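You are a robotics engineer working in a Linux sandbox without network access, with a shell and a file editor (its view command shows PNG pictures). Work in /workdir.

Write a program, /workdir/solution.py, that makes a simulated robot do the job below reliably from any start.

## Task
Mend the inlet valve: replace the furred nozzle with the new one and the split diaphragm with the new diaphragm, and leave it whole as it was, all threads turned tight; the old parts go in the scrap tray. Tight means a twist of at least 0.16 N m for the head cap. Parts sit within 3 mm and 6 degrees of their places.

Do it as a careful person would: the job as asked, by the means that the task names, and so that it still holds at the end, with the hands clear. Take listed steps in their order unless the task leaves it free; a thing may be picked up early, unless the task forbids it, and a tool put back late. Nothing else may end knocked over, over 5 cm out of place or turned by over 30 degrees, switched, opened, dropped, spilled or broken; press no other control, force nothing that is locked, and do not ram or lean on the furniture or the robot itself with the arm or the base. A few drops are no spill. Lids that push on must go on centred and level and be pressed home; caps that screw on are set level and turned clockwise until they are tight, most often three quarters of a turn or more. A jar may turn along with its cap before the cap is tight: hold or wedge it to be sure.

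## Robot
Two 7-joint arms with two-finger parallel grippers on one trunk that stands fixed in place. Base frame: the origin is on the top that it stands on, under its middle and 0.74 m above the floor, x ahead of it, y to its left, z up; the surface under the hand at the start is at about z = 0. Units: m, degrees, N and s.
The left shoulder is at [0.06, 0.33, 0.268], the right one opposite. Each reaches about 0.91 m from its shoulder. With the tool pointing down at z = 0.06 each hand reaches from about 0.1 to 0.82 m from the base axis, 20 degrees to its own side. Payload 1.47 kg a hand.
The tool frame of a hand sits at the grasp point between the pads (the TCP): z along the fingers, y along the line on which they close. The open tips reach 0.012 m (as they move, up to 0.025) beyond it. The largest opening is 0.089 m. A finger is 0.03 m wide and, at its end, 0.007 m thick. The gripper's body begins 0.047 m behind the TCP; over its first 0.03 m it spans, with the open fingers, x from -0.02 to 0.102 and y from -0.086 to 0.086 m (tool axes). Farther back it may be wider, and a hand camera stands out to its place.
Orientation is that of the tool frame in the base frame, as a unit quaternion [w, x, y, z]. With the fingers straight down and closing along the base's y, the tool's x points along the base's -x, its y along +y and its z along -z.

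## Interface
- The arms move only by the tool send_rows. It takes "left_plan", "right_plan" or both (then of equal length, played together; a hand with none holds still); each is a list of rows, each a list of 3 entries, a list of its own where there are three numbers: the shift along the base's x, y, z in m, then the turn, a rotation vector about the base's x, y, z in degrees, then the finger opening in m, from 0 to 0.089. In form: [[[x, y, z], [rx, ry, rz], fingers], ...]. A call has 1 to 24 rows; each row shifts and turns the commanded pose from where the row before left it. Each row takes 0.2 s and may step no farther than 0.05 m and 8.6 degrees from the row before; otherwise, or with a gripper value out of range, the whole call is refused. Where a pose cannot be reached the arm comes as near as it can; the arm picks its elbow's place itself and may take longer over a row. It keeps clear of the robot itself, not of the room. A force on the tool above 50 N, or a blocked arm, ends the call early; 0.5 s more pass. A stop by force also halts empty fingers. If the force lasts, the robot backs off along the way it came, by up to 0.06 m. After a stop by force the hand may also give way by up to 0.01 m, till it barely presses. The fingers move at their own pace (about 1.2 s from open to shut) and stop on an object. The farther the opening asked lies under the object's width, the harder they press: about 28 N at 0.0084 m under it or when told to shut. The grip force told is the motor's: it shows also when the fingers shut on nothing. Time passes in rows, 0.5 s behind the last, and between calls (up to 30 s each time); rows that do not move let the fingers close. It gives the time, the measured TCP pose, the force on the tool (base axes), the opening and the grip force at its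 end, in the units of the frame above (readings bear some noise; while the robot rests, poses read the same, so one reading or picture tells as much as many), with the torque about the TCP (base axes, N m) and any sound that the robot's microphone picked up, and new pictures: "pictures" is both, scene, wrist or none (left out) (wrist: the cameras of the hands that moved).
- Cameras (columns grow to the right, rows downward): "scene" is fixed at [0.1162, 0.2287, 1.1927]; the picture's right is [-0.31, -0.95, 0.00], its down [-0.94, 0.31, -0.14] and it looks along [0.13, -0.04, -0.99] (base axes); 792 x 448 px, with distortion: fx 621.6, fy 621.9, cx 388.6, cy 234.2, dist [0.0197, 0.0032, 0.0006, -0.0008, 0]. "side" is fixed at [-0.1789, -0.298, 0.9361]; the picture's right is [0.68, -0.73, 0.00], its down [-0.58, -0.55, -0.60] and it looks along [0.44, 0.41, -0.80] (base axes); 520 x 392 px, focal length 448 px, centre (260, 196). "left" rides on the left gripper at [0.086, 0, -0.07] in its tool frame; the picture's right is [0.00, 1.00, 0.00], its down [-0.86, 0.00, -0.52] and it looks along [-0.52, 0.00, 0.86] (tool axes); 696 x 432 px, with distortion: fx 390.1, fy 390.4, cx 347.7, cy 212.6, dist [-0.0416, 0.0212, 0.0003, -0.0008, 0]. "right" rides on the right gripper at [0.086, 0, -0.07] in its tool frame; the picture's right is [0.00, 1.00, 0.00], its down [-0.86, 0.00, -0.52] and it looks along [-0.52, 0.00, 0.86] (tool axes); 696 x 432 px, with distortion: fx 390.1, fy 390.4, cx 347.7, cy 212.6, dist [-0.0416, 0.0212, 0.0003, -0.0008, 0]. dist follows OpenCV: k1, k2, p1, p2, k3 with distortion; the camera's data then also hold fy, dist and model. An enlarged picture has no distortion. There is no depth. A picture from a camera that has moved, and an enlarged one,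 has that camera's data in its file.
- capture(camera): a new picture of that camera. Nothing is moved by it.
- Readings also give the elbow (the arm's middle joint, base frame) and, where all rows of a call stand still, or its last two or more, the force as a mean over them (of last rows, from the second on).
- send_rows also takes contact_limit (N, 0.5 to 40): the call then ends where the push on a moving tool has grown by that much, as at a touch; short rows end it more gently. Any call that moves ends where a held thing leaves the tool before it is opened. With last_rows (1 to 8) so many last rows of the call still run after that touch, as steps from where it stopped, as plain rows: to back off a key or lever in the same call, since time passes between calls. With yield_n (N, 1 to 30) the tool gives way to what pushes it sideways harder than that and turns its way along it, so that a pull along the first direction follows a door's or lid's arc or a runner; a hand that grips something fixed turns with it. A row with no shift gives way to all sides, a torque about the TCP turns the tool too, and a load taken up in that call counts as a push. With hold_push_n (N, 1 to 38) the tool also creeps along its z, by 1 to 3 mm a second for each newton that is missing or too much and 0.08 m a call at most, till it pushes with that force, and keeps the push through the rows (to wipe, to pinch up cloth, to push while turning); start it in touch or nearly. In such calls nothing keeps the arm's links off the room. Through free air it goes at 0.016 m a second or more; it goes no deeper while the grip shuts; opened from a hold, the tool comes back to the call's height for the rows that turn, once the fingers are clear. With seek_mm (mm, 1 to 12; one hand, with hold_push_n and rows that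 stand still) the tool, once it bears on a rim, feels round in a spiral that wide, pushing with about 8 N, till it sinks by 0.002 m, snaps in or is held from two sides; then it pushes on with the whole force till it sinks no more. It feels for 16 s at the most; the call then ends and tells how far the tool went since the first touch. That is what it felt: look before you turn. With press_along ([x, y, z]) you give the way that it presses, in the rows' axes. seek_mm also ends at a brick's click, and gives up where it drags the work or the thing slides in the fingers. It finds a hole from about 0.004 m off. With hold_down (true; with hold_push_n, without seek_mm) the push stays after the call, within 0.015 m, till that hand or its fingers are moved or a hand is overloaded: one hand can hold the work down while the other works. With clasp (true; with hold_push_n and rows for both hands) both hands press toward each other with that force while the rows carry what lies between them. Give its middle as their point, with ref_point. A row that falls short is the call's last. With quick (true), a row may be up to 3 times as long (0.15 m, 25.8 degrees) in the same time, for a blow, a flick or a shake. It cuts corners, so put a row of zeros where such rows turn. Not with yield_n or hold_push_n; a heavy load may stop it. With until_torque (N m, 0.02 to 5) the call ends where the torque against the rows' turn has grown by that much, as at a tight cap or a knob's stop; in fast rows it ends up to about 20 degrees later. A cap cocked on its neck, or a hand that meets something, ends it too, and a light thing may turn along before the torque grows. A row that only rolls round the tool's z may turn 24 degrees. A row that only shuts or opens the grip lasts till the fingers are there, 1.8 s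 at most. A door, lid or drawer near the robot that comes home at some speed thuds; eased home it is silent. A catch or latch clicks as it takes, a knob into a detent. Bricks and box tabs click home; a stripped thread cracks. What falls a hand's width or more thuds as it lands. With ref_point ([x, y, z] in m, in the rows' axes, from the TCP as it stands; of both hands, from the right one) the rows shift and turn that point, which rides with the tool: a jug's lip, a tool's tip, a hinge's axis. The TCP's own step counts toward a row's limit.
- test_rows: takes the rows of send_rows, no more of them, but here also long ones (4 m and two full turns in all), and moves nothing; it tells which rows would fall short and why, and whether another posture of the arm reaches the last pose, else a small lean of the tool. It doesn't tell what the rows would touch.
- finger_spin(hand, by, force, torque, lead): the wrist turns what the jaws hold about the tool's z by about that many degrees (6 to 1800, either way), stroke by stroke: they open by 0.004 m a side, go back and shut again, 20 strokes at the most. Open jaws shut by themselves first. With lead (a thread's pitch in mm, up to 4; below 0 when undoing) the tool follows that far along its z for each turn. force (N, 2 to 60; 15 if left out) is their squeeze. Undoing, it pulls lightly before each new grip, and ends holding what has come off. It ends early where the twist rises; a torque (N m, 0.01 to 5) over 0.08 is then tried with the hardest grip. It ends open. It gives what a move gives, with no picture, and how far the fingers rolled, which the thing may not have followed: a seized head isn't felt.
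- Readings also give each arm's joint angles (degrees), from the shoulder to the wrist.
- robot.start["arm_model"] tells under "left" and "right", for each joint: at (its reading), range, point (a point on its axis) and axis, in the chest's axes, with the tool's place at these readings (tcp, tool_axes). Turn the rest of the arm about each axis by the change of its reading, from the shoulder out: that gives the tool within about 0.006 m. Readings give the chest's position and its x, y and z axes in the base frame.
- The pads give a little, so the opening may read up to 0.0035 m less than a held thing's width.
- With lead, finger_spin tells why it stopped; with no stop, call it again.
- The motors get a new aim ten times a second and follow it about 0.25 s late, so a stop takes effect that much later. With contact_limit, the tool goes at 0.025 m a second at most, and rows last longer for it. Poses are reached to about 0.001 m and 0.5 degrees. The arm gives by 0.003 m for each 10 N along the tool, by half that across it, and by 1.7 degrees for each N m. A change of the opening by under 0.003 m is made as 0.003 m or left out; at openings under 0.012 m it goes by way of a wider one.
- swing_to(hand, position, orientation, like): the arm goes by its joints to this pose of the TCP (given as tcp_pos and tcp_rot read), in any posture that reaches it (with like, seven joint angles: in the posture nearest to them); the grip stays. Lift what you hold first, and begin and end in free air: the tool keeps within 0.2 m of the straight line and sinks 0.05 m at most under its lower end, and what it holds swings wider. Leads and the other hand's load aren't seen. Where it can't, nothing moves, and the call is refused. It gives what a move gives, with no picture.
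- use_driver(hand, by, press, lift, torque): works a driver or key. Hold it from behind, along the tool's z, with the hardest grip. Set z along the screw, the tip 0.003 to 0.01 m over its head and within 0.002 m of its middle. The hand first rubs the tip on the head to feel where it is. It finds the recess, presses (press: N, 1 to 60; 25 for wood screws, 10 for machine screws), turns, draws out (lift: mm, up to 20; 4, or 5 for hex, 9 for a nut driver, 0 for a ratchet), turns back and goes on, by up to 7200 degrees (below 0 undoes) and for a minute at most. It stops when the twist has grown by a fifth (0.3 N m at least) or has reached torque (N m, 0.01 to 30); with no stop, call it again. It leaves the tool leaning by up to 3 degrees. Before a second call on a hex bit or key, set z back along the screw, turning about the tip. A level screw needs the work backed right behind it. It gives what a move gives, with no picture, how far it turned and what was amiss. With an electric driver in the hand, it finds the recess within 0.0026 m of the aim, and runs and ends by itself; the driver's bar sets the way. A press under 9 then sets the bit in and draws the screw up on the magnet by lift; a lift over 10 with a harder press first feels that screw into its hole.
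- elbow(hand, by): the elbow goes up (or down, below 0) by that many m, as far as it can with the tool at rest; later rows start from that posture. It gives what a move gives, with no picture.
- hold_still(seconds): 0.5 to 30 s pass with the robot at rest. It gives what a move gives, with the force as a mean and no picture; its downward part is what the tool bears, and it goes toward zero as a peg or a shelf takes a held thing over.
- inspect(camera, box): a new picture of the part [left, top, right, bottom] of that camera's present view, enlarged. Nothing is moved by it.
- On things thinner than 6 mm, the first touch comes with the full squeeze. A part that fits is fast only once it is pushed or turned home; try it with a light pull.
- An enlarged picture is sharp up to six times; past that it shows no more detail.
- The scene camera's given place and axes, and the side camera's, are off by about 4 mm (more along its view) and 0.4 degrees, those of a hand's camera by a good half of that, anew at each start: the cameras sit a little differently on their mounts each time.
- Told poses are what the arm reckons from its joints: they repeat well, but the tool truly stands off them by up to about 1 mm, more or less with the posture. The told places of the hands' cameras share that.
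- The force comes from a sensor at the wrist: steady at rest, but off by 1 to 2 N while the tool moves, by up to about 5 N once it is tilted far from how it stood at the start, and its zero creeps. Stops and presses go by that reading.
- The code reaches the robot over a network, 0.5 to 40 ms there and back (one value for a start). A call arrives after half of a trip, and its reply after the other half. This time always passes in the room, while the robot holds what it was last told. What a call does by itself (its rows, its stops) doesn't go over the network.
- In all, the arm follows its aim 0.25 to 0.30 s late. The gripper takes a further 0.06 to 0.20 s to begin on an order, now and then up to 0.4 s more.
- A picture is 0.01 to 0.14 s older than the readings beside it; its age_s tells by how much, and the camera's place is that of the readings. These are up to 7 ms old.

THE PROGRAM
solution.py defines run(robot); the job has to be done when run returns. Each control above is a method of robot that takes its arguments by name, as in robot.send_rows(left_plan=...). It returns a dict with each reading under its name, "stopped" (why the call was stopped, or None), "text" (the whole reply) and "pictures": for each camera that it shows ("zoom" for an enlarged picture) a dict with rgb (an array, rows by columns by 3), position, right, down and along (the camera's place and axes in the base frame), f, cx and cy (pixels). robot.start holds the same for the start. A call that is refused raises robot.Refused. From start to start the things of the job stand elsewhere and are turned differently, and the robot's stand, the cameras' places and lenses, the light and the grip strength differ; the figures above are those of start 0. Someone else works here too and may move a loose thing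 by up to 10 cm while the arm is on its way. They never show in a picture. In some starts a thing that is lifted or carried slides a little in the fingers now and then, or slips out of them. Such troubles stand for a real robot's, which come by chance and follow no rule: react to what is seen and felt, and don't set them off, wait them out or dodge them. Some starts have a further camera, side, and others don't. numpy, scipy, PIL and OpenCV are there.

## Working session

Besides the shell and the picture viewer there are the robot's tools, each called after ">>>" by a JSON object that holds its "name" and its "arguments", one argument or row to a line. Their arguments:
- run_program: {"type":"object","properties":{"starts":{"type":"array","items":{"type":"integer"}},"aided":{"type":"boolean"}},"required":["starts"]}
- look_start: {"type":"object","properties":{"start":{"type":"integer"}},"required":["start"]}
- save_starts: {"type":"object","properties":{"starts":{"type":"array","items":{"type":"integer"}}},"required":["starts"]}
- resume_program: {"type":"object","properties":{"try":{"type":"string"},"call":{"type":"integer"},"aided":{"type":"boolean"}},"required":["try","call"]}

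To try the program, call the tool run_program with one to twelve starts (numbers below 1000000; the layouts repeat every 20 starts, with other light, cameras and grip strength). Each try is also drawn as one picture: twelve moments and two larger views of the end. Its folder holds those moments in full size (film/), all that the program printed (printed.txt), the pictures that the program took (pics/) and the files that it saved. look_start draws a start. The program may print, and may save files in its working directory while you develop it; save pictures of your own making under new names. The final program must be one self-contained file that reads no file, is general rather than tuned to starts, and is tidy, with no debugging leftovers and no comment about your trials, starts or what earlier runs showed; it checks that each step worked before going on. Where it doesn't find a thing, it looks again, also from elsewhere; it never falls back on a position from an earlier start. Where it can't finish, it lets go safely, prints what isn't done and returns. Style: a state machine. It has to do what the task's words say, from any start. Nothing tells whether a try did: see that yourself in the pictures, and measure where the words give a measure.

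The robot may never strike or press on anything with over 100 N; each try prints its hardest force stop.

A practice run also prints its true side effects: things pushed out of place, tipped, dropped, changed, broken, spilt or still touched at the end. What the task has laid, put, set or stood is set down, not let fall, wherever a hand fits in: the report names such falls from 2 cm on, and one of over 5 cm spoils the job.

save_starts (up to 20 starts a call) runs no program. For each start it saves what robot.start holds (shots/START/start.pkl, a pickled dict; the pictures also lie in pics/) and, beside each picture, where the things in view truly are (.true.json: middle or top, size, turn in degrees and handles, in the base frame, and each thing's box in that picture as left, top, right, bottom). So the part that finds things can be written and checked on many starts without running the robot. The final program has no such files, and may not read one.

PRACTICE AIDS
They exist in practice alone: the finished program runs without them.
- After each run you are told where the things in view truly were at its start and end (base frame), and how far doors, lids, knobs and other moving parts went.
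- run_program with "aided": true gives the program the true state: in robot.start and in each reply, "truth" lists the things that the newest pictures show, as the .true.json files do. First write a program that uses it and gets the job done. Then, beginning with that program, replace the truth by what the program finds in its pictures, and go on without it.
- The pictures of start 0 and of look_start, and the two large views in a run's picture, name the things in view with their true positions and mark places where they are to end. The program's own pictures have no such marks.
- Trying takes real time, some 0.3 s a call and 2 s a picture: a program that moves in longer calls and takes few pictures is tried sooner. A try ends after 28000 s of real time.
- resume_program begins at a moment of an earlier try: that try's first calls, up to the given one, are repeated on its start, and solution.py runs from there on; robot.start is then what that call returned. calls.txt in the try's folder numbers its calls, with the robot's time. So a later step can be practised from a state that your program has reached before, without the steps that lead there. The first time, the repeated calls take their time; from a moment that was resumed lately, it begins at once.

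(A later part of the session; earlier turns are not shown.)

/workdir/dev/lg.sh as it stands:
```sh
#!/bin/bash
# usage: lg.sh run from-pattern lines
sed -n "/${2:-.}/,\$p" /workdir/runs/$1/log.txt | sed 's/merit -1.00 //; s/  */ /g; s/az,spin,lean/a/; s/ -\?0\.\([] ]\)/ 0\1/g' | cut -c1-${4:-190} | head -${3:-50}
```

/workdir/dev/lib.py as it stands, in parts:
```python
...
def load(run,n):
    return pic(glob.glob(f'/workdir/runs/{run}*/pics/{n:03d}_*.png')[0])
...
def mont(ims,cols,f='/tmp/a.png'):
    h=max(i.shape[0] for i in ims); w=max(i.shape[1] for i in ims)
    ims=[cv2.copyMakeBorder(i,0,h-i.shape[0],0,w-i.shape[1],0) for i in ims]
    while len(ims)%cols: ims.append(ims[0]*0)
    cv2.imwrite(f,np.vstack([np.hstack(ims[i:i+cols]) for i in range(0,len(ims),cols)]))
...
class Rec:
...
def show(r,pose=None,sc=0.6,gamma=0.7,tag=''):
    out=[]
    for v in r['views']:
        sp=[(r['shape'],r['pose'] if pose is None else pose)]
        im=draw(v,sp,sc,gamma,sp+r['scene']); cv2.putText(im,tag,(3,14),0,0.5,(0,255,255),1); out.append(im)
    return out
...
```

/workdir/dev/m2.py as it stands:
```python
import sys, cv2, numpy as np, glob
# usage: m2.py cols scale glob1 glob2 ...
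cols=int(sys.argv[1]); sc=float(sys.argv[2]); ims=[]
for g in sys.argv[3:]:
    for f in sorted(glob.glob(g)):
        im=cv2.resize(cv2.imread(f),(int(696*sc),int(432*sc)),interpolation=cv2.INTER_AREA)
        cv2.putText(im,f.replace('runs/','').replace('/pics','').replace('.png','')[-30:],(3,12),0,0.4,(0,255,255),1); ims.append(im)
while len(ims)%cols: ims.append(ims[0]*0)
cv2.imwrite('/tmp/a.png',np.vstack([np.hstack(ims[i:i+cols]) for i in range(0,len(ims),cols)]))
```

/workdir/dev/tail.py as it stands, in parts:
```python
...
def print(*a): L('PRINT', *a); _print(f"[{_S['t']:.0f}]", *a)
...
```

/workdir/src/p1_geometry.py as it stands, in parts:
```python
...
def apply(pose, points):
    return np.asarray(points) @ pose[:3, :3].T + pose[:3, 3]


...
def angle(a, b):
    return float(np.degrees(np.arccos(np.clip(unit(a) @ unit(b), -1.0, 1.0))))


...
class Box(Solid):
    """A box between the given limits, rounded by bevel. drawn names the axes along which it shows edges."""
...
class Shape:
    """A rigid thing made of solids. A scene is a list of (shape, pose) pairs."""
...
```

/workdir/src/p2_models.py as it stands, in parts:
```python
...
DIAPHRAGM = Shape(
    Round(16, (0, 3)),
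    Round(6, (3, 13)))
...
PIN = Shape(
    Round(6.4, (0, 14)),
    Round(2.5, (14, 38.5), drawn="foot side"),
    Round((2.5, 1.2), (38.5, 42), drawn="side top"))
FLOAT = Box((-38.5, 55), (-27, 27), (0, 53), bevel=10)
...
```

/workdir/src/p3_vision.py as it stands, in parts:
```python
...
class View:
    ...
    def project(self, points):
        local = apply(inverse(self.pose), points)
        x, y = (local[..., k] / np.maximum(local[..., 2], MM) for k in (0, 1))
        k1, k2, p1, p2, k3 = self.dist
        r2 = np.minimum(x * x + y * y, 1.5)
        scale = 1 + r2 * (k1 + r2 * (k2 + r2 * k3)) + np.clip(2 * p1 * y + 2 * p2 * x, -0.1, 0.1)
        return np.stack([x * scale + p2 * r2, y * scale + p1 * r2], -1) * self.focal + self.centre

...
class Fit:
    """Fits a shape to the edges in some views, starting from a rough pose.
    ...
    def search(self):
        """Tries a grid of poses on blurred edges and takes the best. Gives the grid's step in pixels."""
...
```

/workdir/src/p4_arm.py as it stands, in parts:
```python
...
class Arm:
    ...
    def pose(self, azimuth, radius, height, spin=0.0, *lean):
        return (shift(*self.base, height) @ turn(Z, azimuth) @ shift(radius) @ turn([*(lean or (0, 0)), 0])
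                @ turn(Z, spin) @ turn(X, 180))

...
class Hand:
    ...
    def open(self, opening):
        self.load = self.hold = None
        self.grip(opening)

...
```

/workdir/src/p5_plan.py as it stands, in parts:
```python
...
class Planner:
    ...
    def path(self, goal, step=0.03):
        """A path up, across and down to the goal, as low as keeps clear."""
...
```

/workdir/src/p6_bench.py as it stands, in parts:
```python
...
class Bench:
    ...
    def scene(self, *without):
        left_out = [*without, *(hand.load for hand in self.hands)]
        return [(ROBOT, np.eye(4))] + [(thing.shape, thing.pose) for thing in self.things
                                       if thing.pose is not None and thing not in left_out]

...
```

```bash
cd /workdir; dev/lg.sh 018_start31 "SCRAP split" 22 200; echo; dev/lg.sh 018_start26 "FIT head cap" 12 200; grep -h torques runs/018_start*/log.txt | sed 's/.*3\.[0-4][0-9]*o[-0-9]* //' | cut -c1-260
```

```text
 322.5 c196 48s == SCRAP split diaphragm
 322.5 c196 49s choose split diaphragm right p=[278.9 22.4 173.9] a=[58. 2. 0 15.] hold [ 9.4 0 24.9] pitch 15
 331.3 c201 49s sight_seat split diaphragm #44 sup 0.94 share 0.87 moved [-0.6 -0.1 0 0. 0 0. ] valve err [-0.4 -0.4] yaw -0.09
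 336.3 c204 49s closed split diaphragm w=10.4 F=[ 0 -0.2 -0.1]
 337.7 c205 49s place right p=[ 238.7 -246.7 36.9] a=[ 25. -10. 3. 15.]
 343.3 c209 50s sight_loose scrap tray #45 sup 0.81 share 0.90 merit 0.81 moved [ 1.4 -0.2 0 0. 0 -0.4] err [ 0.4 -0.5 0 ] tilt 0/0 yaw 90.8|0/-89.0
 343.3 c210 50s sight_load split diaphragm #46 sup 0.81 share 0.84 moved [-0.3 0.1 0.1 0 2.6 0 ] err [-0.3 -0.2 -0.8] tilt 0/0 yaw -45.1|134/-136.0 
 348.4 c212 50s feel True left [-0.4 0.8 3.5] F [ 0.2 -0.1 0.2] right p=[ 240. -246.2 36.4] a=[ 25. -11. 2. 15.]
 352.3 c216 50s last fit #47 sup 0.87 share 1.00 merit 0.34 moved [0.1 0.1 0 0. 0 0. ]
 352.3 c216 50s PRINT Could not put the split diaphragm in the scrap tray: the split diaphragm is not where it was.
 352.3 c216 50s == FIND split diaphragm
 355.8 c220 50s examine split diaphragm [ -30.4 -132. 6.5]
 363.8 c228 51s examined split diaphragm False #47 sup 0.87 share 1.00 merit 0.34 moved [0.1 0.1 0 0. 0 0. ] err [-0.1 -0.4 -0.5] tilt 0/0 yaw -45.4|0/-136.0
 363.8 c228 51s examine split diaphragm [ 242.8 -245.5 6.5]
 374.0 c236 54s examined split diaphragm True #53 sup 0.86 share 1.00 merit 0.67 moved [ 0.3 -0.2 -1.2 0.4 -0.2 0 ] err [ 0.5 -0.2 -0.5] tilt 0/0 yaw -134.7|0/-136.0
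 374.0 c236 54s == PUT_ASIDE seat ring
 374.0 c236 57s choose seat ring right p=[279.6 24.6 152.4] a=[58. 2. 0 0.] hold [-0. 0 19.4] pitch 0
 383.9 c240 57s sight_seat seat ring #54 sup 0.79 share 1.00 moved [ 0 -0. 0 0. 0 0.] valve err [-0.4 -0.5] yaw -0.09
 388.9 c243 57s closed seat ring w=38.8 F=[0. 0 0.1]
 390.8 c244 57s place right p=[ 412. -427. 30.4] a=[-15. -15. 0 0.]
 398.5 c249 58s sight_load seat ring #55 sup 0.68 share 1.00 moved [0.1 0.1 0.7 0 1.7 0 ] err [-1.2 0.4 0.2] tilt 0/0 yaw -90.0|37/180.0 
 403.3 c251 58s feel True left [ 0.4 -1. 4.1] F [ 0 -0.1 0.2] right p=[ 412.4 -428. 30.5] a=[-16. -14. 0 0.]

 541.6 c321 74s == FIT head cap
 541.6 c321 84s choose head cap right p=[ 289.2 -155.4 31.3] a=[37. 98. 15. 2.] hold [2.9 0 2.5] pitch 15
 556.7 c325 84s last fit #70 sup 0.10 share 1.00 merit 0.00 moved [ 1.5 -5. 0 0. 0 -0. ]
 556.7 c325 84s PRINT Could not fit the head cap: the head cap is not where it was.
 556.7 c325 84s == FIND head cap
 562.4 c329 84s examine head cap [ 358.5 -106. 25.5]
 569.7 c337 88s examined head cap True #76 sup 0.83 share 1.00 merit 0.74 moved [ 2.7 1.6 -4.2 0 0.1 0 ] err [ 0.2 -0.3 0.6] tilt 0/0 yaw 29.8|0/137.0
 569.7 c337 88s == FIT head cap
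 569.7 c337 98s choose head cap right p=[ 355.9 -106.1 31.3] a=[ 37. -22. -6. -14.] hold [2.9 0 2.5] pitch 15
 587.9 c341 98s sight_loose head cap #77 sup 0.81 share 1.00 merit 0.50 moved [-0.4 -0.2 0 0. 0 -0. ] err [-0.2 -0.5 0.6] tilt 0/0 yaw 29.8|0/137.0
 592.8 c344 98s closed head cap w=50.8 F=[-0.6 -0.3 0.9]
 593.9 c345 98s place right p=[328.5 172.1 153.7] a=[ 62. -2. 0 -15.]
3.5:3 3.5o0 3.75:2 3.75o-1 3.93:-10 3.94:10 3.94:10 3.95:14 3.95:15 3.96:14 3.97:17 3.97:22
3.51:0 3.51o0 3.76:2 3.76o0 3.94:-11 3.95:11 3.95:15 3.96:14 3.96:17 3.97:21 3.97:20 3.98:25
3.74:4 3.74o0 3.94:-7 3.94:13 3.95:12 3.95:16 3.96:15 3.97:17 3.97:23
3.5:-3 3.5o0 3.75:-1 3.75o-1 3.95:-15 3.95:14 3.96:15 3.96:17 3.97:21 3.98:21 3.98:22
3.5:3 3.5o0 3.75:2 3.75o2 3.95:-12 3.95:15 3.96:15 3.96:16 3.97:20 3.97:19 3.98:25
3.5:-5 3.5o-2 3.75:-3 3.75o-2 3.95:-14 3.95:8 3.96:8 3.96:12 3.97:14 3.97:19 3.98:22
3.5:-2 3.5o1 3.75:3 3.75o1 3.94:-10 3.94:12 3.95:13 3.95:15 3.96:20 3.96:19 3.97:22 3.97:22 3.98:23 3.98:25
3.5:0 3.5o-1 3.75:0 3.75o-1 3.94:-11 3.94:5 3.95:11 3.95:14 3.96:16 3.96:19 3.97:19 3.98:24
```

```bash
cd /workdir; dev/lg.sh 018_start27 "FIT float" 30 200; echo; dev/lg.sh 018_start26 "FIT float" 12 200; echo; dev/lg.sh 018_start29 "FIT pivot" 14 200
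```

```text
 856.8 c552 87s == FIT float arm
 856.8 c552 87s choose float arm left p=[324.4 476.8 43.3] a=[ 29. -89. 0 0.] hold [49. 0 6.2] pitch 0
 862.5 c556 87s sight_loose float arm #91 sup 0.99 share 0.71 merit 0.99 moved [-0.3 -0.3 0 0. 0 -0.2] err [-0.5 0.1 0.1] tilt 0/0 yaw 119.9|0/120.0
 867.2 c559 87s closed float arm w=54.0 F=[0.3 0.1 0.1]
 868.4 c560 87s place left p=[330.5 -72. 153.3] a=[-56. 146. 0 0.]
 877.0 c565 87s sight_seat float arm #92 sup 0.85 share 0.26 moved [ 0.6 -0.2 0 0. 0 0. ] valve err [ 0.8 -0.2] yaw 0.11
 877.0 c566 87s sight_load float arm #93 sup 0.84 share 0.51 moved [ 0 0.1 -2.4 0 1.7 0 ] err [ 0.2 -0.3 2.3] tilt 2/0 yaw -89.4|-85/-90.0 | CHANGED from err [ 0.1 -0.3 -0.1] tilt 0/0 yaw -89.4|21/-90
 883.7 c568 87s feel True left [-0.1 -0.6 7.7] F [ 0.5 -0.6 -0.3] left p=[330.9 -72.6 157. ] a=[-56. 146. -1. -1.]
 884.7 c570 87s sight_load float arm #94 sup 0.82 share 0.51 moved [ 0.1 0 -0. 0 0. 0 ] err [-0.4 -0.6 3. ] tilt 0/2 yaw -89.5|-96/-90.0 
 902.1 c571 88s seek [334.5 -78.1 149.7] F [11.5 -4.9 0.7] 
 908.3 c577 88s seated float arm True SUSPECT #95 sup 0.97 merit 0.97 host 0.00/0.00 off [ 3. -0.9] [ 3. -0.9] err [-0. -1.2 0.1] tilt 0/0 yaw -87.6|0/-87.0
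 908.3 c577 88s last fit #96 sup 0.00 share 0.00 moved [0. 0 0. 0 0. 0]
 908.3 c577 88s PRINT Could not fit the float arm: the float arm does not sit right.
 908.3 c577 88s == PUT_ASIDE float arm
 908.3 c577 88s choose float arm left p=[334.1 -73.1 153.3] a=[-56. 148. 0 -0.] hold [49. 0 6.2] pitch 0
 910.8 c581 88s sight_seat float arm #97 sup 0.94 share 0.60 moved [0.2 0.7 0 0. 0 0. ] valve err [1. 0.5] yaw 0.11
 915.6 c584 88s closed float arm w=54.0 F=[0.1 0.4 0.1]
 917.4 c585 88s place left p=[324.5 476.4 43.3] a=[ 29. -89. 0 -0.]
 926.3 c590 89s sight_load float arm #98 sup 0.92 share 0.51 moved [ 0.2 0 -2.4 0 1.6 0 ] err [-0.6 0.1 2.7] tilt 2/0 yaw 120.2|111/120.0 | CHANGED from err [-0.5 0.3 0.5] tilt 0/0 yaw 120.2|-3/120.0
 930.4 c592 89s feel True left [0.4 0.2 5.9] F [0.7 0.2 0 ] left p=[325.1 476.7 44.4] a=[ 29. -89. 2. 0]
 934.4 c596 89s sight_loose float arm #99 sup 0.98 share 0.71 merit 0.98 moved [ 1.3 -0.9 0 0. 0 0.3] err [0.3 0.1 0.1] tilt 0/0 yaw 120.3|0/120.0
 934.4 c596 89s == FIT float arm
 934.4 c596 89s choose float arm left p=[325.6 475.4 43.3] a=[ 29. -88. 0 0.] hold [49. 0 6.2] pitch 0
 936.6 c600 89s sight_loose float arm #100 sup 0.97 share 0.72 merit 0.97 moved [0. 0.4 0 0. 0 0. ] err [0.4 0.5 0.1] tilt 0/0 yaw 120.3|0/120.0
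 941.5 c603 89s closed float arm w=54.0 F=[0.5 0.4 0.3]
 942.6 c604 89s place left p=[331.3 -71.5 153.3] a=[-56. 146. 0 -0.]
 951.2 c609 90s sight_seat float arm #101 sup 0.81 share 0.70 moved [-0.9 -0.5 0 0. 0 0. ] valve err [ 0.2 0 ] yaw 0.11
 951.2 c610 90s sight_load float arm #102 sup 0.81 share 0.52 moved [ 0.1 -0.2 -1.3 0 0.5 0 ] err [ 0.4 -0.4 0.4] tilt 0/0 yaw -90.1|96/-90.0 
 958.7 c612 90s feel True left [-0.1 -0.5 3.5] F [0.3 0.8 0.5] left p=[330.4 -72.5 153.8] a=[-56. 146. 0 -0.]
 962.4 c616 90s seated float arm True #103 sup 0.94 merit 0.94 host 0.64/0.27 off [ 0.2 -0.9] [-0.1 -1.1] err [ 0.7 -1.1 0.1] tilt 0/0 yaw -90.4|0/-90.0

 784.7 c473 101s == FIT float arm
 784.7 c473 101s choose float arm right p=[ 403.8 -363.6 43.3] a=[-6. 5. 0 0.] hold [49. 0 6.2] pitch 0
 793.0 c478 101s sight_loose float arm #83 sup 0.96 share 0.70 merit 0.96 moved [-0.1 -0.3 0 0. 0 -0.1] err [-1.3 0 0.1] tilt 0/0 yaw 179.8|0/180.0
 797.8 c481 101s closed float arm w=54.1 F=[-1. 0.1 0.9]
 799.0 c482 101s place right p=[330.7 28.3 153.3] a=[53. 37. 0 0.]
 805.5 c486 101s sight_seat float arm #84 sup 0.70 share 0.29 moved [ 0.3 -0.4 0 0. 0 0. ] valve err [-0.1 -0.1] yaw 0.45
 805.5 c487 102s sight_load float arm #85 sup 0.86 share 0.50 moved [ 0.2 0.1 -2.5 0 1.8 0 ] err [-0.4 -0.9 3. ] tilt 2/0 yaw -89.5|-99/-90.0 | CHANGED from err [-0.5 -1.1 0.4] tilt 0/0 yaw -89.5|167/
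 811.7 c489 102s feel True left [0.3 0.3 8.6] F [-1.3 -0.6 0.2] right p=[331.2 28.1 157.9] a=[53. 38. -1. 2.]
 812.7 c491 102s sight_load float arm #86 sup 0.84 share 0.50 moved [ 0.2 0 -0.1 0 -0. 0 ] err [-0.3 -0.7 2.6] tilt 0/2 yaw -89.3|103/-89.0 
 830.0 c492 102s seek [326.5 26.4 150. ] F [-3.4 -3.5 14.6] 
 838.4 c500 102s seated float arm True SUSPECT #87 sup 0.97 merit 0.97 host 0.45/0.31 off [-3.6 -0.6] [-4.3 0.1] err [-0.5 -0.1 0.1] tilt 0/0 yaw -92.1|0/-92.0
 838.4 c500 102s last fit #88 sup 0.45 share 0.31 moved [-0.7 0.6 0 0. 0 0. ]

 788.5 c484 88s == FIT pivot pin
 788.5 c484 90s choose pivot pin right p=[ 367.8 -157.2 26.9] a=[29. 61. 0 -0.] hold [26. 0 20.5] pitch 90
 794.1 c488 90s sight_loose pivot pin #81 sup 0.97 share 1.00 merit 0.97 moved [-2.9 -1.3 0 0. 0 -0.2] err [-0.3 -0.5 -0.6] tilt 90/90 yaw 90.3|90/0.0
 799.1 c491 90s closed pivot pin w=12.8 F=[0.1 0.2 0.5]
 800.2 c492 90s place right p=[200.6 -85.3 197.5] a=[ 60. -60. 0 0.]
 805.9 c496 90s sight_seat pivot pin #82 sup 0.83 share 0.60 moved [-0.2 0 0. 0 0. 0 ] valve err [ 0.1 -0.3] yaw -0.10
 805.9 c497 90s sight_load pivot pin #83 sup 0.91 share 1.00 moved [ 0.2 -0.1 -0.7 0 0.9 0 ] err [-0.4 -0.2 -0.2] tilt 90/90 yaw -136.8|-0/-90.0 
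 817.1 c500 90s feel True left [-2.3 0.5 0.1] F [-0.8 0.4 0.2] right p=[201.1 -84.8 197.6] a=[ 60. -60. 0 -0.]
 821.1 c504 91s seated pivot pin True #84 sup 0.64 merit 0.64 host 0.79/0.79 off [0.2 0.3] [0.5 0.3] err [-0.1 0 0. ] tilt 90/94 yaw 0.1|0/-95.0
 821.1 c504 91s == CHECK valve
 831.1 c512 91s seated float arm True #89 sup 0.88 merit 0.88 host 0.66/0.87 off [-0.4 0.1] [-0.3 0.4] err [0. 0 0.1] tilt 0/0 yaw -90.7|0/-91.0
 831.1 c512 91s seated pivot pin True #91 sup 0.79 merit 0.79 host 0.78/0.97 off [0.6 0.2] [0.8 0.6] err [0.3 0.1 0 ] tilt 90/94 yaw -0.4|-0/-95.0
 838.8 c514 91s PRINT The valve is mended.
 838.8 c514 91s rss 216
```

```bash
cd /workdir; cat > dev/t25.py <<'E'
exec(open('/workdir/dev/lib.py').read())
import re
for d in sorted(glob.glob('/workdir/runs/01[678]_start*')):
    if not os.path.exists(d+'/fits.pkl'): continue
    R=Rec(d)
    for l in open(d+'/log.txt'):
        m=re.search(r'seated new diaphragm.*?#(\d+)',l)
        if not m: continue
        r=R[int(m[1])]; v=r['views']; t=r['truth']['new diaphragm']
        out=[]
        for sl in ((4,4,0,8,8,0),):
            f=Fit(DIAPHRAGM,r['start'],v,sl,r['scene'])
            out.append(f"tilt {angle(f.pose[:3,2],Z):.1f} sup {f.support:.2f} {f.offset*f.slack}")
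        print(d[-12:],m[1],'true tilt',t.get('tilt'),f"sup0 {r['support']:.2f}",out)
E
python3 dev/t25.py
```

```text
/017_start24 79 true tilt 5 sup0 0.79 ['tilt 6.5 sup 0.83 [-1.18 -0.57  0.   -3.41  5.52  0.  ]']
/017_start25 83 true tilt 7 sup0 0.78 ['tilt 6.2 sup 0.93 [-2.16  2.22  0.    4.97  3.74  0.  ]']
/017_start25 84 true tilt 7 sup0 0.83 ['tilt 7.7 sup 0.89 [-1.62  1.69  0.    5.69  5.2   0.  ]']
/017_start25 119 true tilt 7 sup0 0.91 ['tilt 4.5 sup 0.91 [-1.09  0.47  0.    1.59  4.22  0.  ]']
/018_start21 75 true tilt 0 sup0 0.90 ['tilt 1.2 sup 0.90 [-0.33 -0.07  0.    0.63 -0.99  0.  ]']
/018_start23 67 true tilt 0 sup0 0.84 ['tilt 2.3 sup 0.90 [ 0.17 -0.92  0.    1.73 -1.49  0.  ]']
/018_start26 68 true tilt 0 sup0 0.94 ['tilt 0.4 sup 0.93 [ 0.15  0.56  0.   -0.06  0.35  0.  ]']
/018_start27 67 true tilt 0 sup0 0.87 ['tilt 0.1 sup 0.87 [-0.18  0.13  0.   -0.09  0.08  0.  ]']
/018_start27 83 true tilt 0 sup0 0.94 ['tilt 0.6 sup 0.96 [-0.74  0.55  0.   -0.09 -0.57  0.  ]']
/018_start29 67 true tilt 0 sup0 0.93 ['tilt 0.7 sup 0.92 [-1.76  0.35  0.   -0.21  0.71  0.  ]']
/018_start31 78 true tilt 0 sup0 0.82 ['tilt 2.9 sup 0.86 [ 0.61  0.65  0.   -2.72  0.99  0.  ]']
/018_start31 86 true tilt 0 sup0 0.90 ['tilt 1.7 sup 0.92 [ 0.21  0.85  0.   -1.21  1.21  0.  ]']
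/018_start37 66 true tilt 0 sup0 0.85 ['tilt 1.9 sup 0.93 [ 0.63  0.05  0.   -1.55  1.14  0.  ]']
/018_start37 74 true tilt 0 sup0 0.92 ['tilt 1.1 sup 0.93 [ 0.36  0.04  0.    0.72 -0.86  0.  ]']
/018_start38 67 true tilt 5 sup0 0.79 ['tilt 6.1 sup 0.96 [ 0.06 -0.12  0.   -2.57 -5.52  0.  ]']
```

```bash
cd /workdir; cat > dev/t26.py <<'E'
exec(open('/workdir/dev/lib.py').read())
R=Rec('018_start27'); r=R[93]
mont(show(r,r['start'],1.1,tag='start')+show(r,None,1.1,tag='fit'),2)
E
python3 dev/t26.py
```

```text
(no output)
```

View /tmp/a.png

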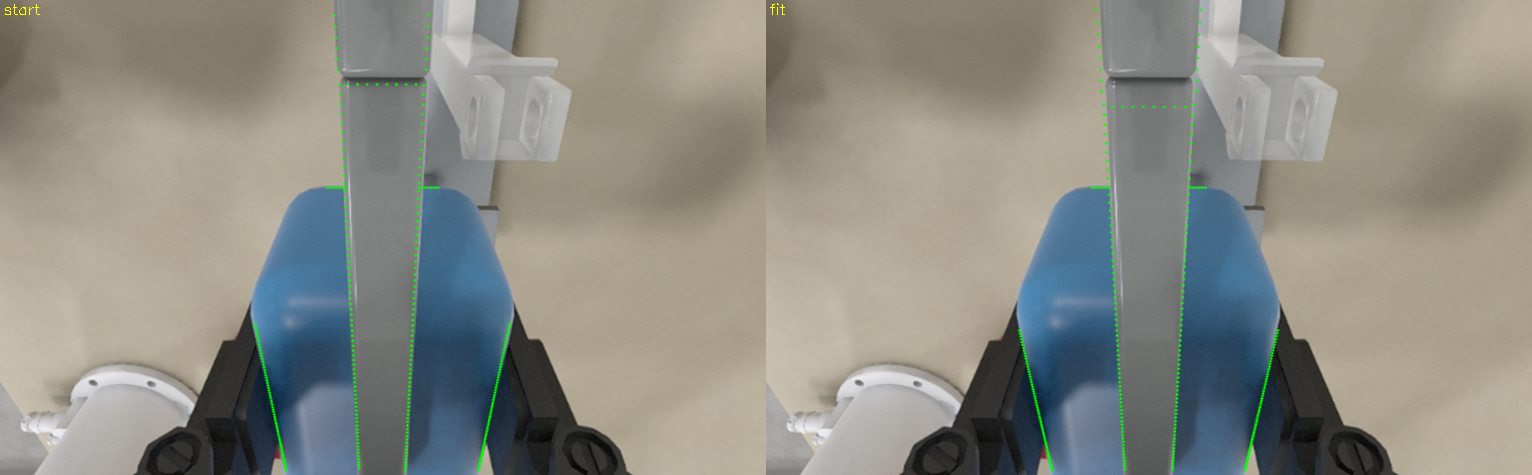

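```bash
cd /workdir; cat > dev/t26.py <<'E'
exec(open('/workdir/dev/lib.py').read())
import re
recs=[]
for d in sorted(glob.glob('/workdir/runs/01[678]_start*')):
    if not os.path.exists(d+'/fits.pkl'): continue
    R=Rec(d); prev=''
    for l in open(d+'/log.txt'):
        m=re.search(r'sight_load float arm #(\d+)',l)
        if m and 'feel' not in prev: recs.append((d[-7:],R[int(m[1])]))
        prev=l
print(len(recs))
for w,b,w2 in ((3.8,.5,3.8),(4,.5,4),(4,.8,4),(4,1.0,4),(4,1.25,4),(4.1,1.25,4.1),(3.9,.5,3.9)):
    S=Shape(FLOAT,Box((-153, 19.5), (-w,w), (63, 72.8), bevel=b),Box((-95, -79), (-w2,w2), (60, 74.2), bevel=b),Box((1, 15), (-3.5, 3.5), (53, 63), drawn=""))
    o=[]
    for n,r in recs:
        f=Fit(S,r['start'],r['views'],r['slack'],r['scene'],r['frame']); o.append([*(f.offset*f.slack)[[2,4]],f.support])
    o=np.array(o); print(w,b,'mean',o.mean(0),'sd',o.std(0),'max',np.abs(o).max(0))
E
python3 dev/t26.py
```

```text
27
3.8 0.5 mean [-1.18  1.    0.86] sd [1.69 1.15 0.04] max [5.67 3.31 0.93]
4 0.5 mean [-0.33  0.1   0.88] sd [1.68 0.89 0.05] max [6.59 2.69 0.95]
4 0.8 mean [-0.48  0.22  0.88] sd [1.7  0.94 0.05] max [6.46 2.86 0.96]
4 1.0 mean [-0.6   0.36  0.88] sd [1.62 0.84 0.06] max [6.37 2.83 0.97]
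4 1.25 mean [-0.73  0.49  0.88] sd [1.67 0.8  0.06] max [6.26 2.92 0.98]
4.1 1.25 mean [-0.25  0.14  0.89] sd [1.7  0.93 0.05] max [6.61 2.97 0.97]
3.9 0.5 mean [-0.94  0.66  0.87] sd [1.61 0.92 0.05] max [5.99 3.15 0.96]
```

```bash
cd /workdir; cat >> dev/t26.py <<'E'
E
sed -i 's/^for w,b,w2 in .*/for w,b,w2 in ((4,.6,4),):/; s/^    o=np.array(o);.*/    for (n,r),x in zip(recs,o): print(n,np.array(x),(apply(r["start"],FLOAT_ARM.middle)-r["truth"]["float arm"]["centre"])*1000,r["truth"]["float arm"].get("tilt"))/' dev/t26.py; python3 dev/t26.py
```

```text
27
start24 [-0.56 -0.44  0.96] [-0.49 -0.72  0.19] 0
start25 [6.27 3.07 0.94] [-0.01  0.06  7.88] 2
start24 [-3.68  3.18  0.73] [-0.21 -1.04 -0.13] 0
start24 [-0.11 -0.04  0.91] [-0.81 -1.36  0.15] 0
start25 [-0.28 -0.73  0.9 ] [-1.43 -1.07  0.32] 0
start25 [-0.15 -0.95  0.83] [ 0.31 -1.32 -0.09] 0
start20 [-1.07 -1.06  0.87] [-0.78 -0.42 -0.24] 0
start21 [ 1.02 -1.41  0.84] [-1.2  -1.02  0.4 ] 0
start21 [-0.21 -0.04  0.88] [-0.28 -0.6   0.97] 0
start23 [-0.93  0.14  0.97] [-0.47  1.77 -0.25] 0
start23 [-0.18 -0.12  0.89] [-1.92  0.93  0.76] 0
start26 [-1.16  0.66  0.84] [-0.12  0.59 -0.22] 0
start26 [-1.08 -0.33  0.87] [-0.52 -1.06  0.44] 0
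start26 [-1.26  0.45  0.87] [-0.47 -0.1   0.84] 0
start26 [-1.3   0.64  0.81] [-0.59 -0.45  0.14] 0
start27 [-1.43  0.14  0.92] [-0.48  0.37  0.28] 0
start27 [-0.74 -0.69  0.89] [ 0.09 -0.33 -0.14] 0
start27 [-1.16  0.29  0.91] [-0.48  0.29  0.46] 0
start27 [-0.93  0.18  0.85] [ 0.41 -0.41  0.39] 0
start29 [2.69 1.38 0.93] [ 0.14 -0.75  3.85] 1
start29 [0.74 0.08 0.84] [-0.62 -0.76 -0.63] 0
start31 [-1.43  1.08  0.87] [-1.22 -1.23  0.45] 0
start31 [-0.51 -0.6   0.92] [-0.18 -0.77 -0.44] 0
start37 [-1.6   0.31  0.91] [ 0.   -0.37 -0.06] 0
start37 [-1.47  0.2   0.89] [-0.17  0.14  0.16] 0
start38 [-0.55  0.23  0.87] [-0.75  0.23  0.16] 0
start38 [-0.27 -0.01  0.9 ] [-0.27  0.43  0.93] 0
```

```bash
cd /workdir; cat > dev/t27.py <<'E'
exec(open('/workdir/dev/lib.py').read())
R=Rec('018_start29'); R2=Rec('018_start23')
ims=[]
for r in (R[84],R[91],R2[83],R2[90]):
    v=r['views'][0]; im=show(r,None,2.0 if v.focal[0]<500 else 1.0,gamma=0.9)[0]
    if v.focal[0]<500:
        u,w=(v.project(apply(r['pose'],PIN.middle))*2).astype(int); im=im[max(w-216,0):w+216,max(u-348,0):u+348]
    ims.append(im)
mont(ims,2)
print(json.load(open(glob.glob('/workdir/shots/9/pics/*scene.true.json')[0])))
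E
python3 dev/t27.py | cut -c1-2500
```

```text
{'time_s': 0.0, 'things': [{'name': 'new nozzle', 'centre': [0.105, -0.006, 0.014], 'size': [0.016, 0.016, 0.027], 'yaw': 78.0, 'tilt': 0, 'foot_top_z': [0.0, 0.027], 'box': [359, 283, 367, 291]}, {'name': 'new diaphragm', 'centre': [0.143, -0.162, 0.007], 'size': [0.032, 0.032, 0.013], 'yaw': 126.0, 'tilt': 0, 'foot_top_z': [0.0, 0.013], 'box': [427, 294, 442, 308]}, {'name': 'float arm', 'centre': [0.23, -0.123, 0.147], 'size': [0.208, 0.054, 0.074], 'yaw': -90.0, 'tilt': 0, 'foot_top_z': [0.11, 0.184], 'box': [391, 215, 493, 275]}, {'name': 'pivot pin', 'centre': [0.227, -0.085, 0.177], 'size': [0.013, 0.013, 0.042], 'yaw': -90.0, 'tilt': 93, 'foot_top_z': [0.169, 0.185], 'box': [415, 222, 427, 243]}, {'name': 'head cap', 'centre': [0.23, -0.025, 0.141], 'size': [0.051, 0.051, 0.058], 'yaw': -90.0, 'tilt': 0, 'foot_top_z': [0.112, 0.171], 'box': [381, 212, 406, 240]}, {'name': 'scrap tray', 'top': [0.316, -0.355, 0.004], 'size': [0.144, 0.104], 'yaw': -100.0}, {'name': 'scrap tray', 'centre': [0.316, -0.355, 0.015], 'size': [0.15, 0.11, 0.03], 'yaw': -100.0, 'tilt': 0, 'foot_top_z': [0.0, 0.03], 'box': [522, 227, 536, 238]}, {'name': 'leaflet', 'centre': [0.533, 0.168, 0.133], 'size': [0.42, 0.193, 0.265], 'yaw': -91.0, 'tilt': 0, 'foot_top_z': [0.0, 0.265], 'box': [277, 4, 476, 168]}]}
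```

View /tmp/a.png

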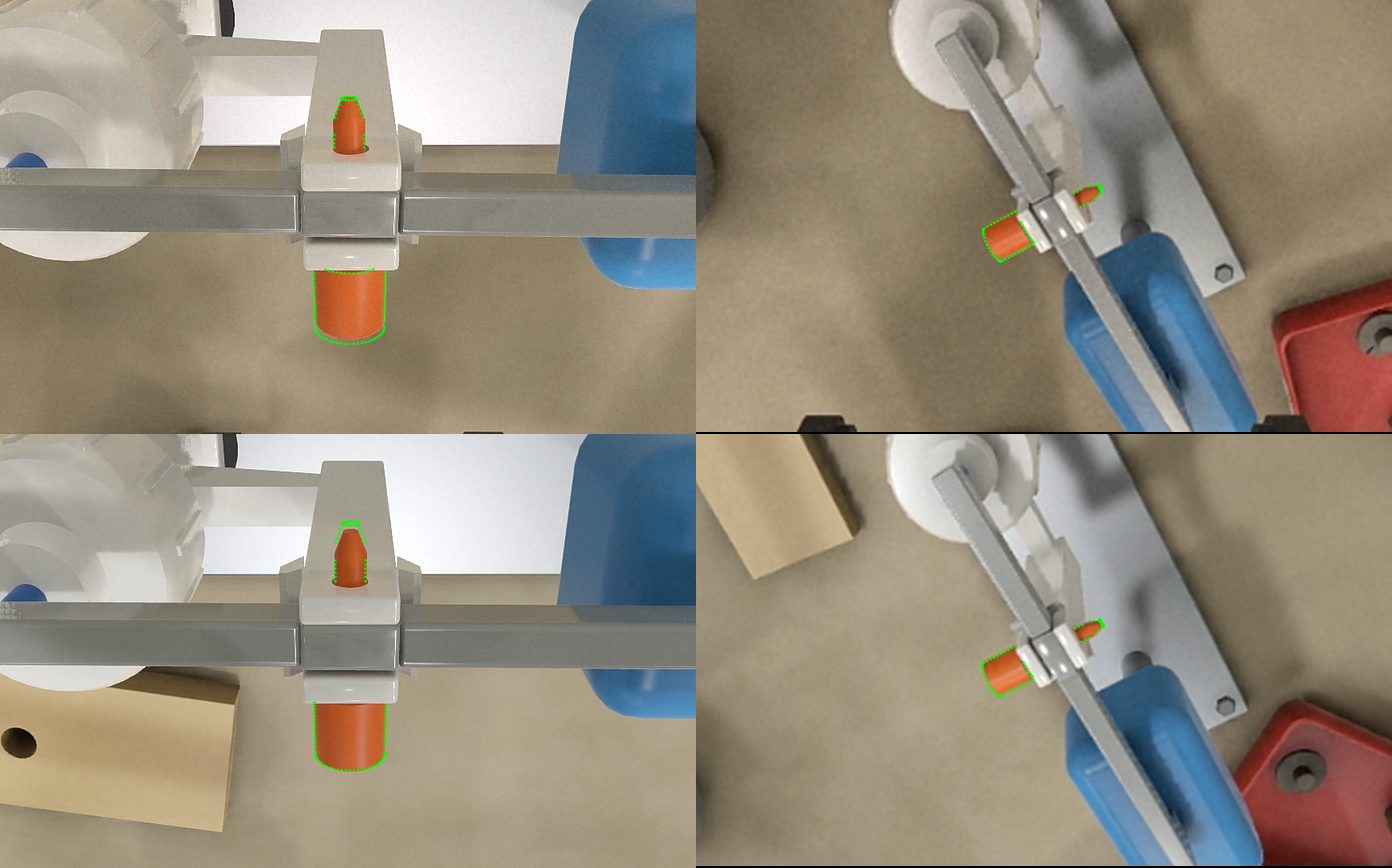

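```bash
cd /workdir; dev/lg.sh 018_start22 "FIND new dia" 22 170; sed -n 36,75p runs/018_start22/calls.txt | cut -c1-60 | grep -v "hold_still\|test_rows"; ls runs/018_start22/pics/*.png | head -30 | xargs -n1 basename | tr '\n' ' '
```

```text
 79.0 c38 29s == FIND new diaphragm
 79.0 c38 30s examine new diaphragm [332.8 120.7 6.5]
 89.5 c43 30s examined new diaphragm False #26 sup 0.95 share 1.00 merit 0.95 moved [ 1.4 0 -1.2 0.9 -14. 0 ] no truth
 89.5 c43 30s examine new diaphragm [318.3 -12.3 6.5]
 99.1 c51 33s examined new diaphragm False #32 sup 0.20 share 1.00 merit 0.15 moved [ 3.2 2.7 -1.4 1.8 -8.8 0 ] no truth
 99.1 c51 33s examine new diaphragm [ 382.4 -659.3 6.5]
 113.1 c59 33s examined new diaphragm False #32 sup 0.20 share 1.00 merit 0.15 moved [ 3.2 2.7 -1.4 1.8 -8.8 0 ] no truth
 130.4 c72 34s calibrate left #33 sup 0.90 share 0.79 moved [-0. 0 0. 0 0. 0] [ 11.7 -22. ]
 150.8 c86 35s calibrate right #34 sup 0.88 share 0.91 moved [-0. 0 0. 0 0.1 0 ] [ 6.4 -19.3]
 150.8 c86 35s examine new diaphragm [331.5 120.3 6.5]
 164.3 c94 37s examined new diaphragm False #39 sup 0.00 share 0.00 merit 0.00 moved [0. 0 0. 0 0. 0] no truth
 164.3 c94 37s examine new diaphragm [317.5 -13.2 6.5]
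 172.7 c102 41s examined new diaphragm False #45 sup 0.19 share 1.00 merit 0.09 moved [ 4. 1.3 0.2 2.4 -1.5 0 ] no truth
 172.7 c102 41s examine new diaphragm [306.8 84.6 6.5]
 183.3 c110 43s examined new diaphragm False #50 sup 0.47 share 0.17 merit 0.47 moved [ 0.3 -1.7 -0.3 -7.5 4.4 0 ] no truth
 183.3 c110 43s last fit #50 sup 0.47 share 0.17 merit 0.47 moved [ 0.3 -1.7 -0.3 -7.5 4.4 0 ]
 183.3 c110 43s PRINT Could not find the new diaphragm: the new diaphragm is nowhere to be seen.
 183.3 c110 43s == FIND new diaphragm
 183.3 c110 43s examine new diaphragm [331.5 120.3 6.5]
 193.5 c115 43s examined new diaphragm False #50 sup 0.47 share 0.17 merit 0.47 moved [ 0.3 -1.7 -0.3 -7.5 4.4 0 ] no truth
 193.5 c115 43s examine new diaphragm [317.5 -13.2 6.5]
 199.6 c119 44s examined new diaphragm False #50 sup 0.47 share 0.17 merit 0.47 moved [ 0.3 -1.7 -0.3 -7.5 4.4 0 ] no truth
36 77.9 s send_rows
38 79.0 s inspect
40 87.2 s send_rows
41 88.5 s send_rows
43 89.6 s inspect
45 94.6 s send_rows
47 95.6 s inspect
49 98.1 s send_rows
51 99.2 s inspect
53 107.6 s send_rows
55 108.6 s inspect
57 112.1 s send_rows
59 113.2 s inspect
60 118.0 s send_rows
62 121.0 s send_rows
64 122.1 s capture
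66 124.7 s send_rows
68 125.7 s capture
70 129.4 s send_rows
72 130.4 s capture
73 136.3 s send_rows
74 138.3 s send_rows
000_left.png 000_right.png 000_scene.png 000_side.png 010_left.png 014_left.png 019_left.png 027_right.png 031_right.png 036_right.png 042_zoom.png 047_zoom.png 053_zoom.png 058_zoom.png 062_zoom.png 068_zoom.png 072_zoom.png 078_left.png 083_left.png 087_left.png 094_right.png 099_right.png 103_right.png 108_zoom.png 112_zoom.png 117_zoom.png 121_zoom.png 126_zoom.png 130_zoom.png 136_zoom.png 
```

```bash
cd /workdir; P=runs/018_start22/pics; python3 dev/m2.py 3 0.66 $P/010_left.png $P/014_left.png $P/019_left.png $P/053_zoom.png $P/108_zoom.png $P/112_zoom.png $P/126_zoom.png $P/130_zoom.png $P/136_zoom.png
```

```text
(no output)
```

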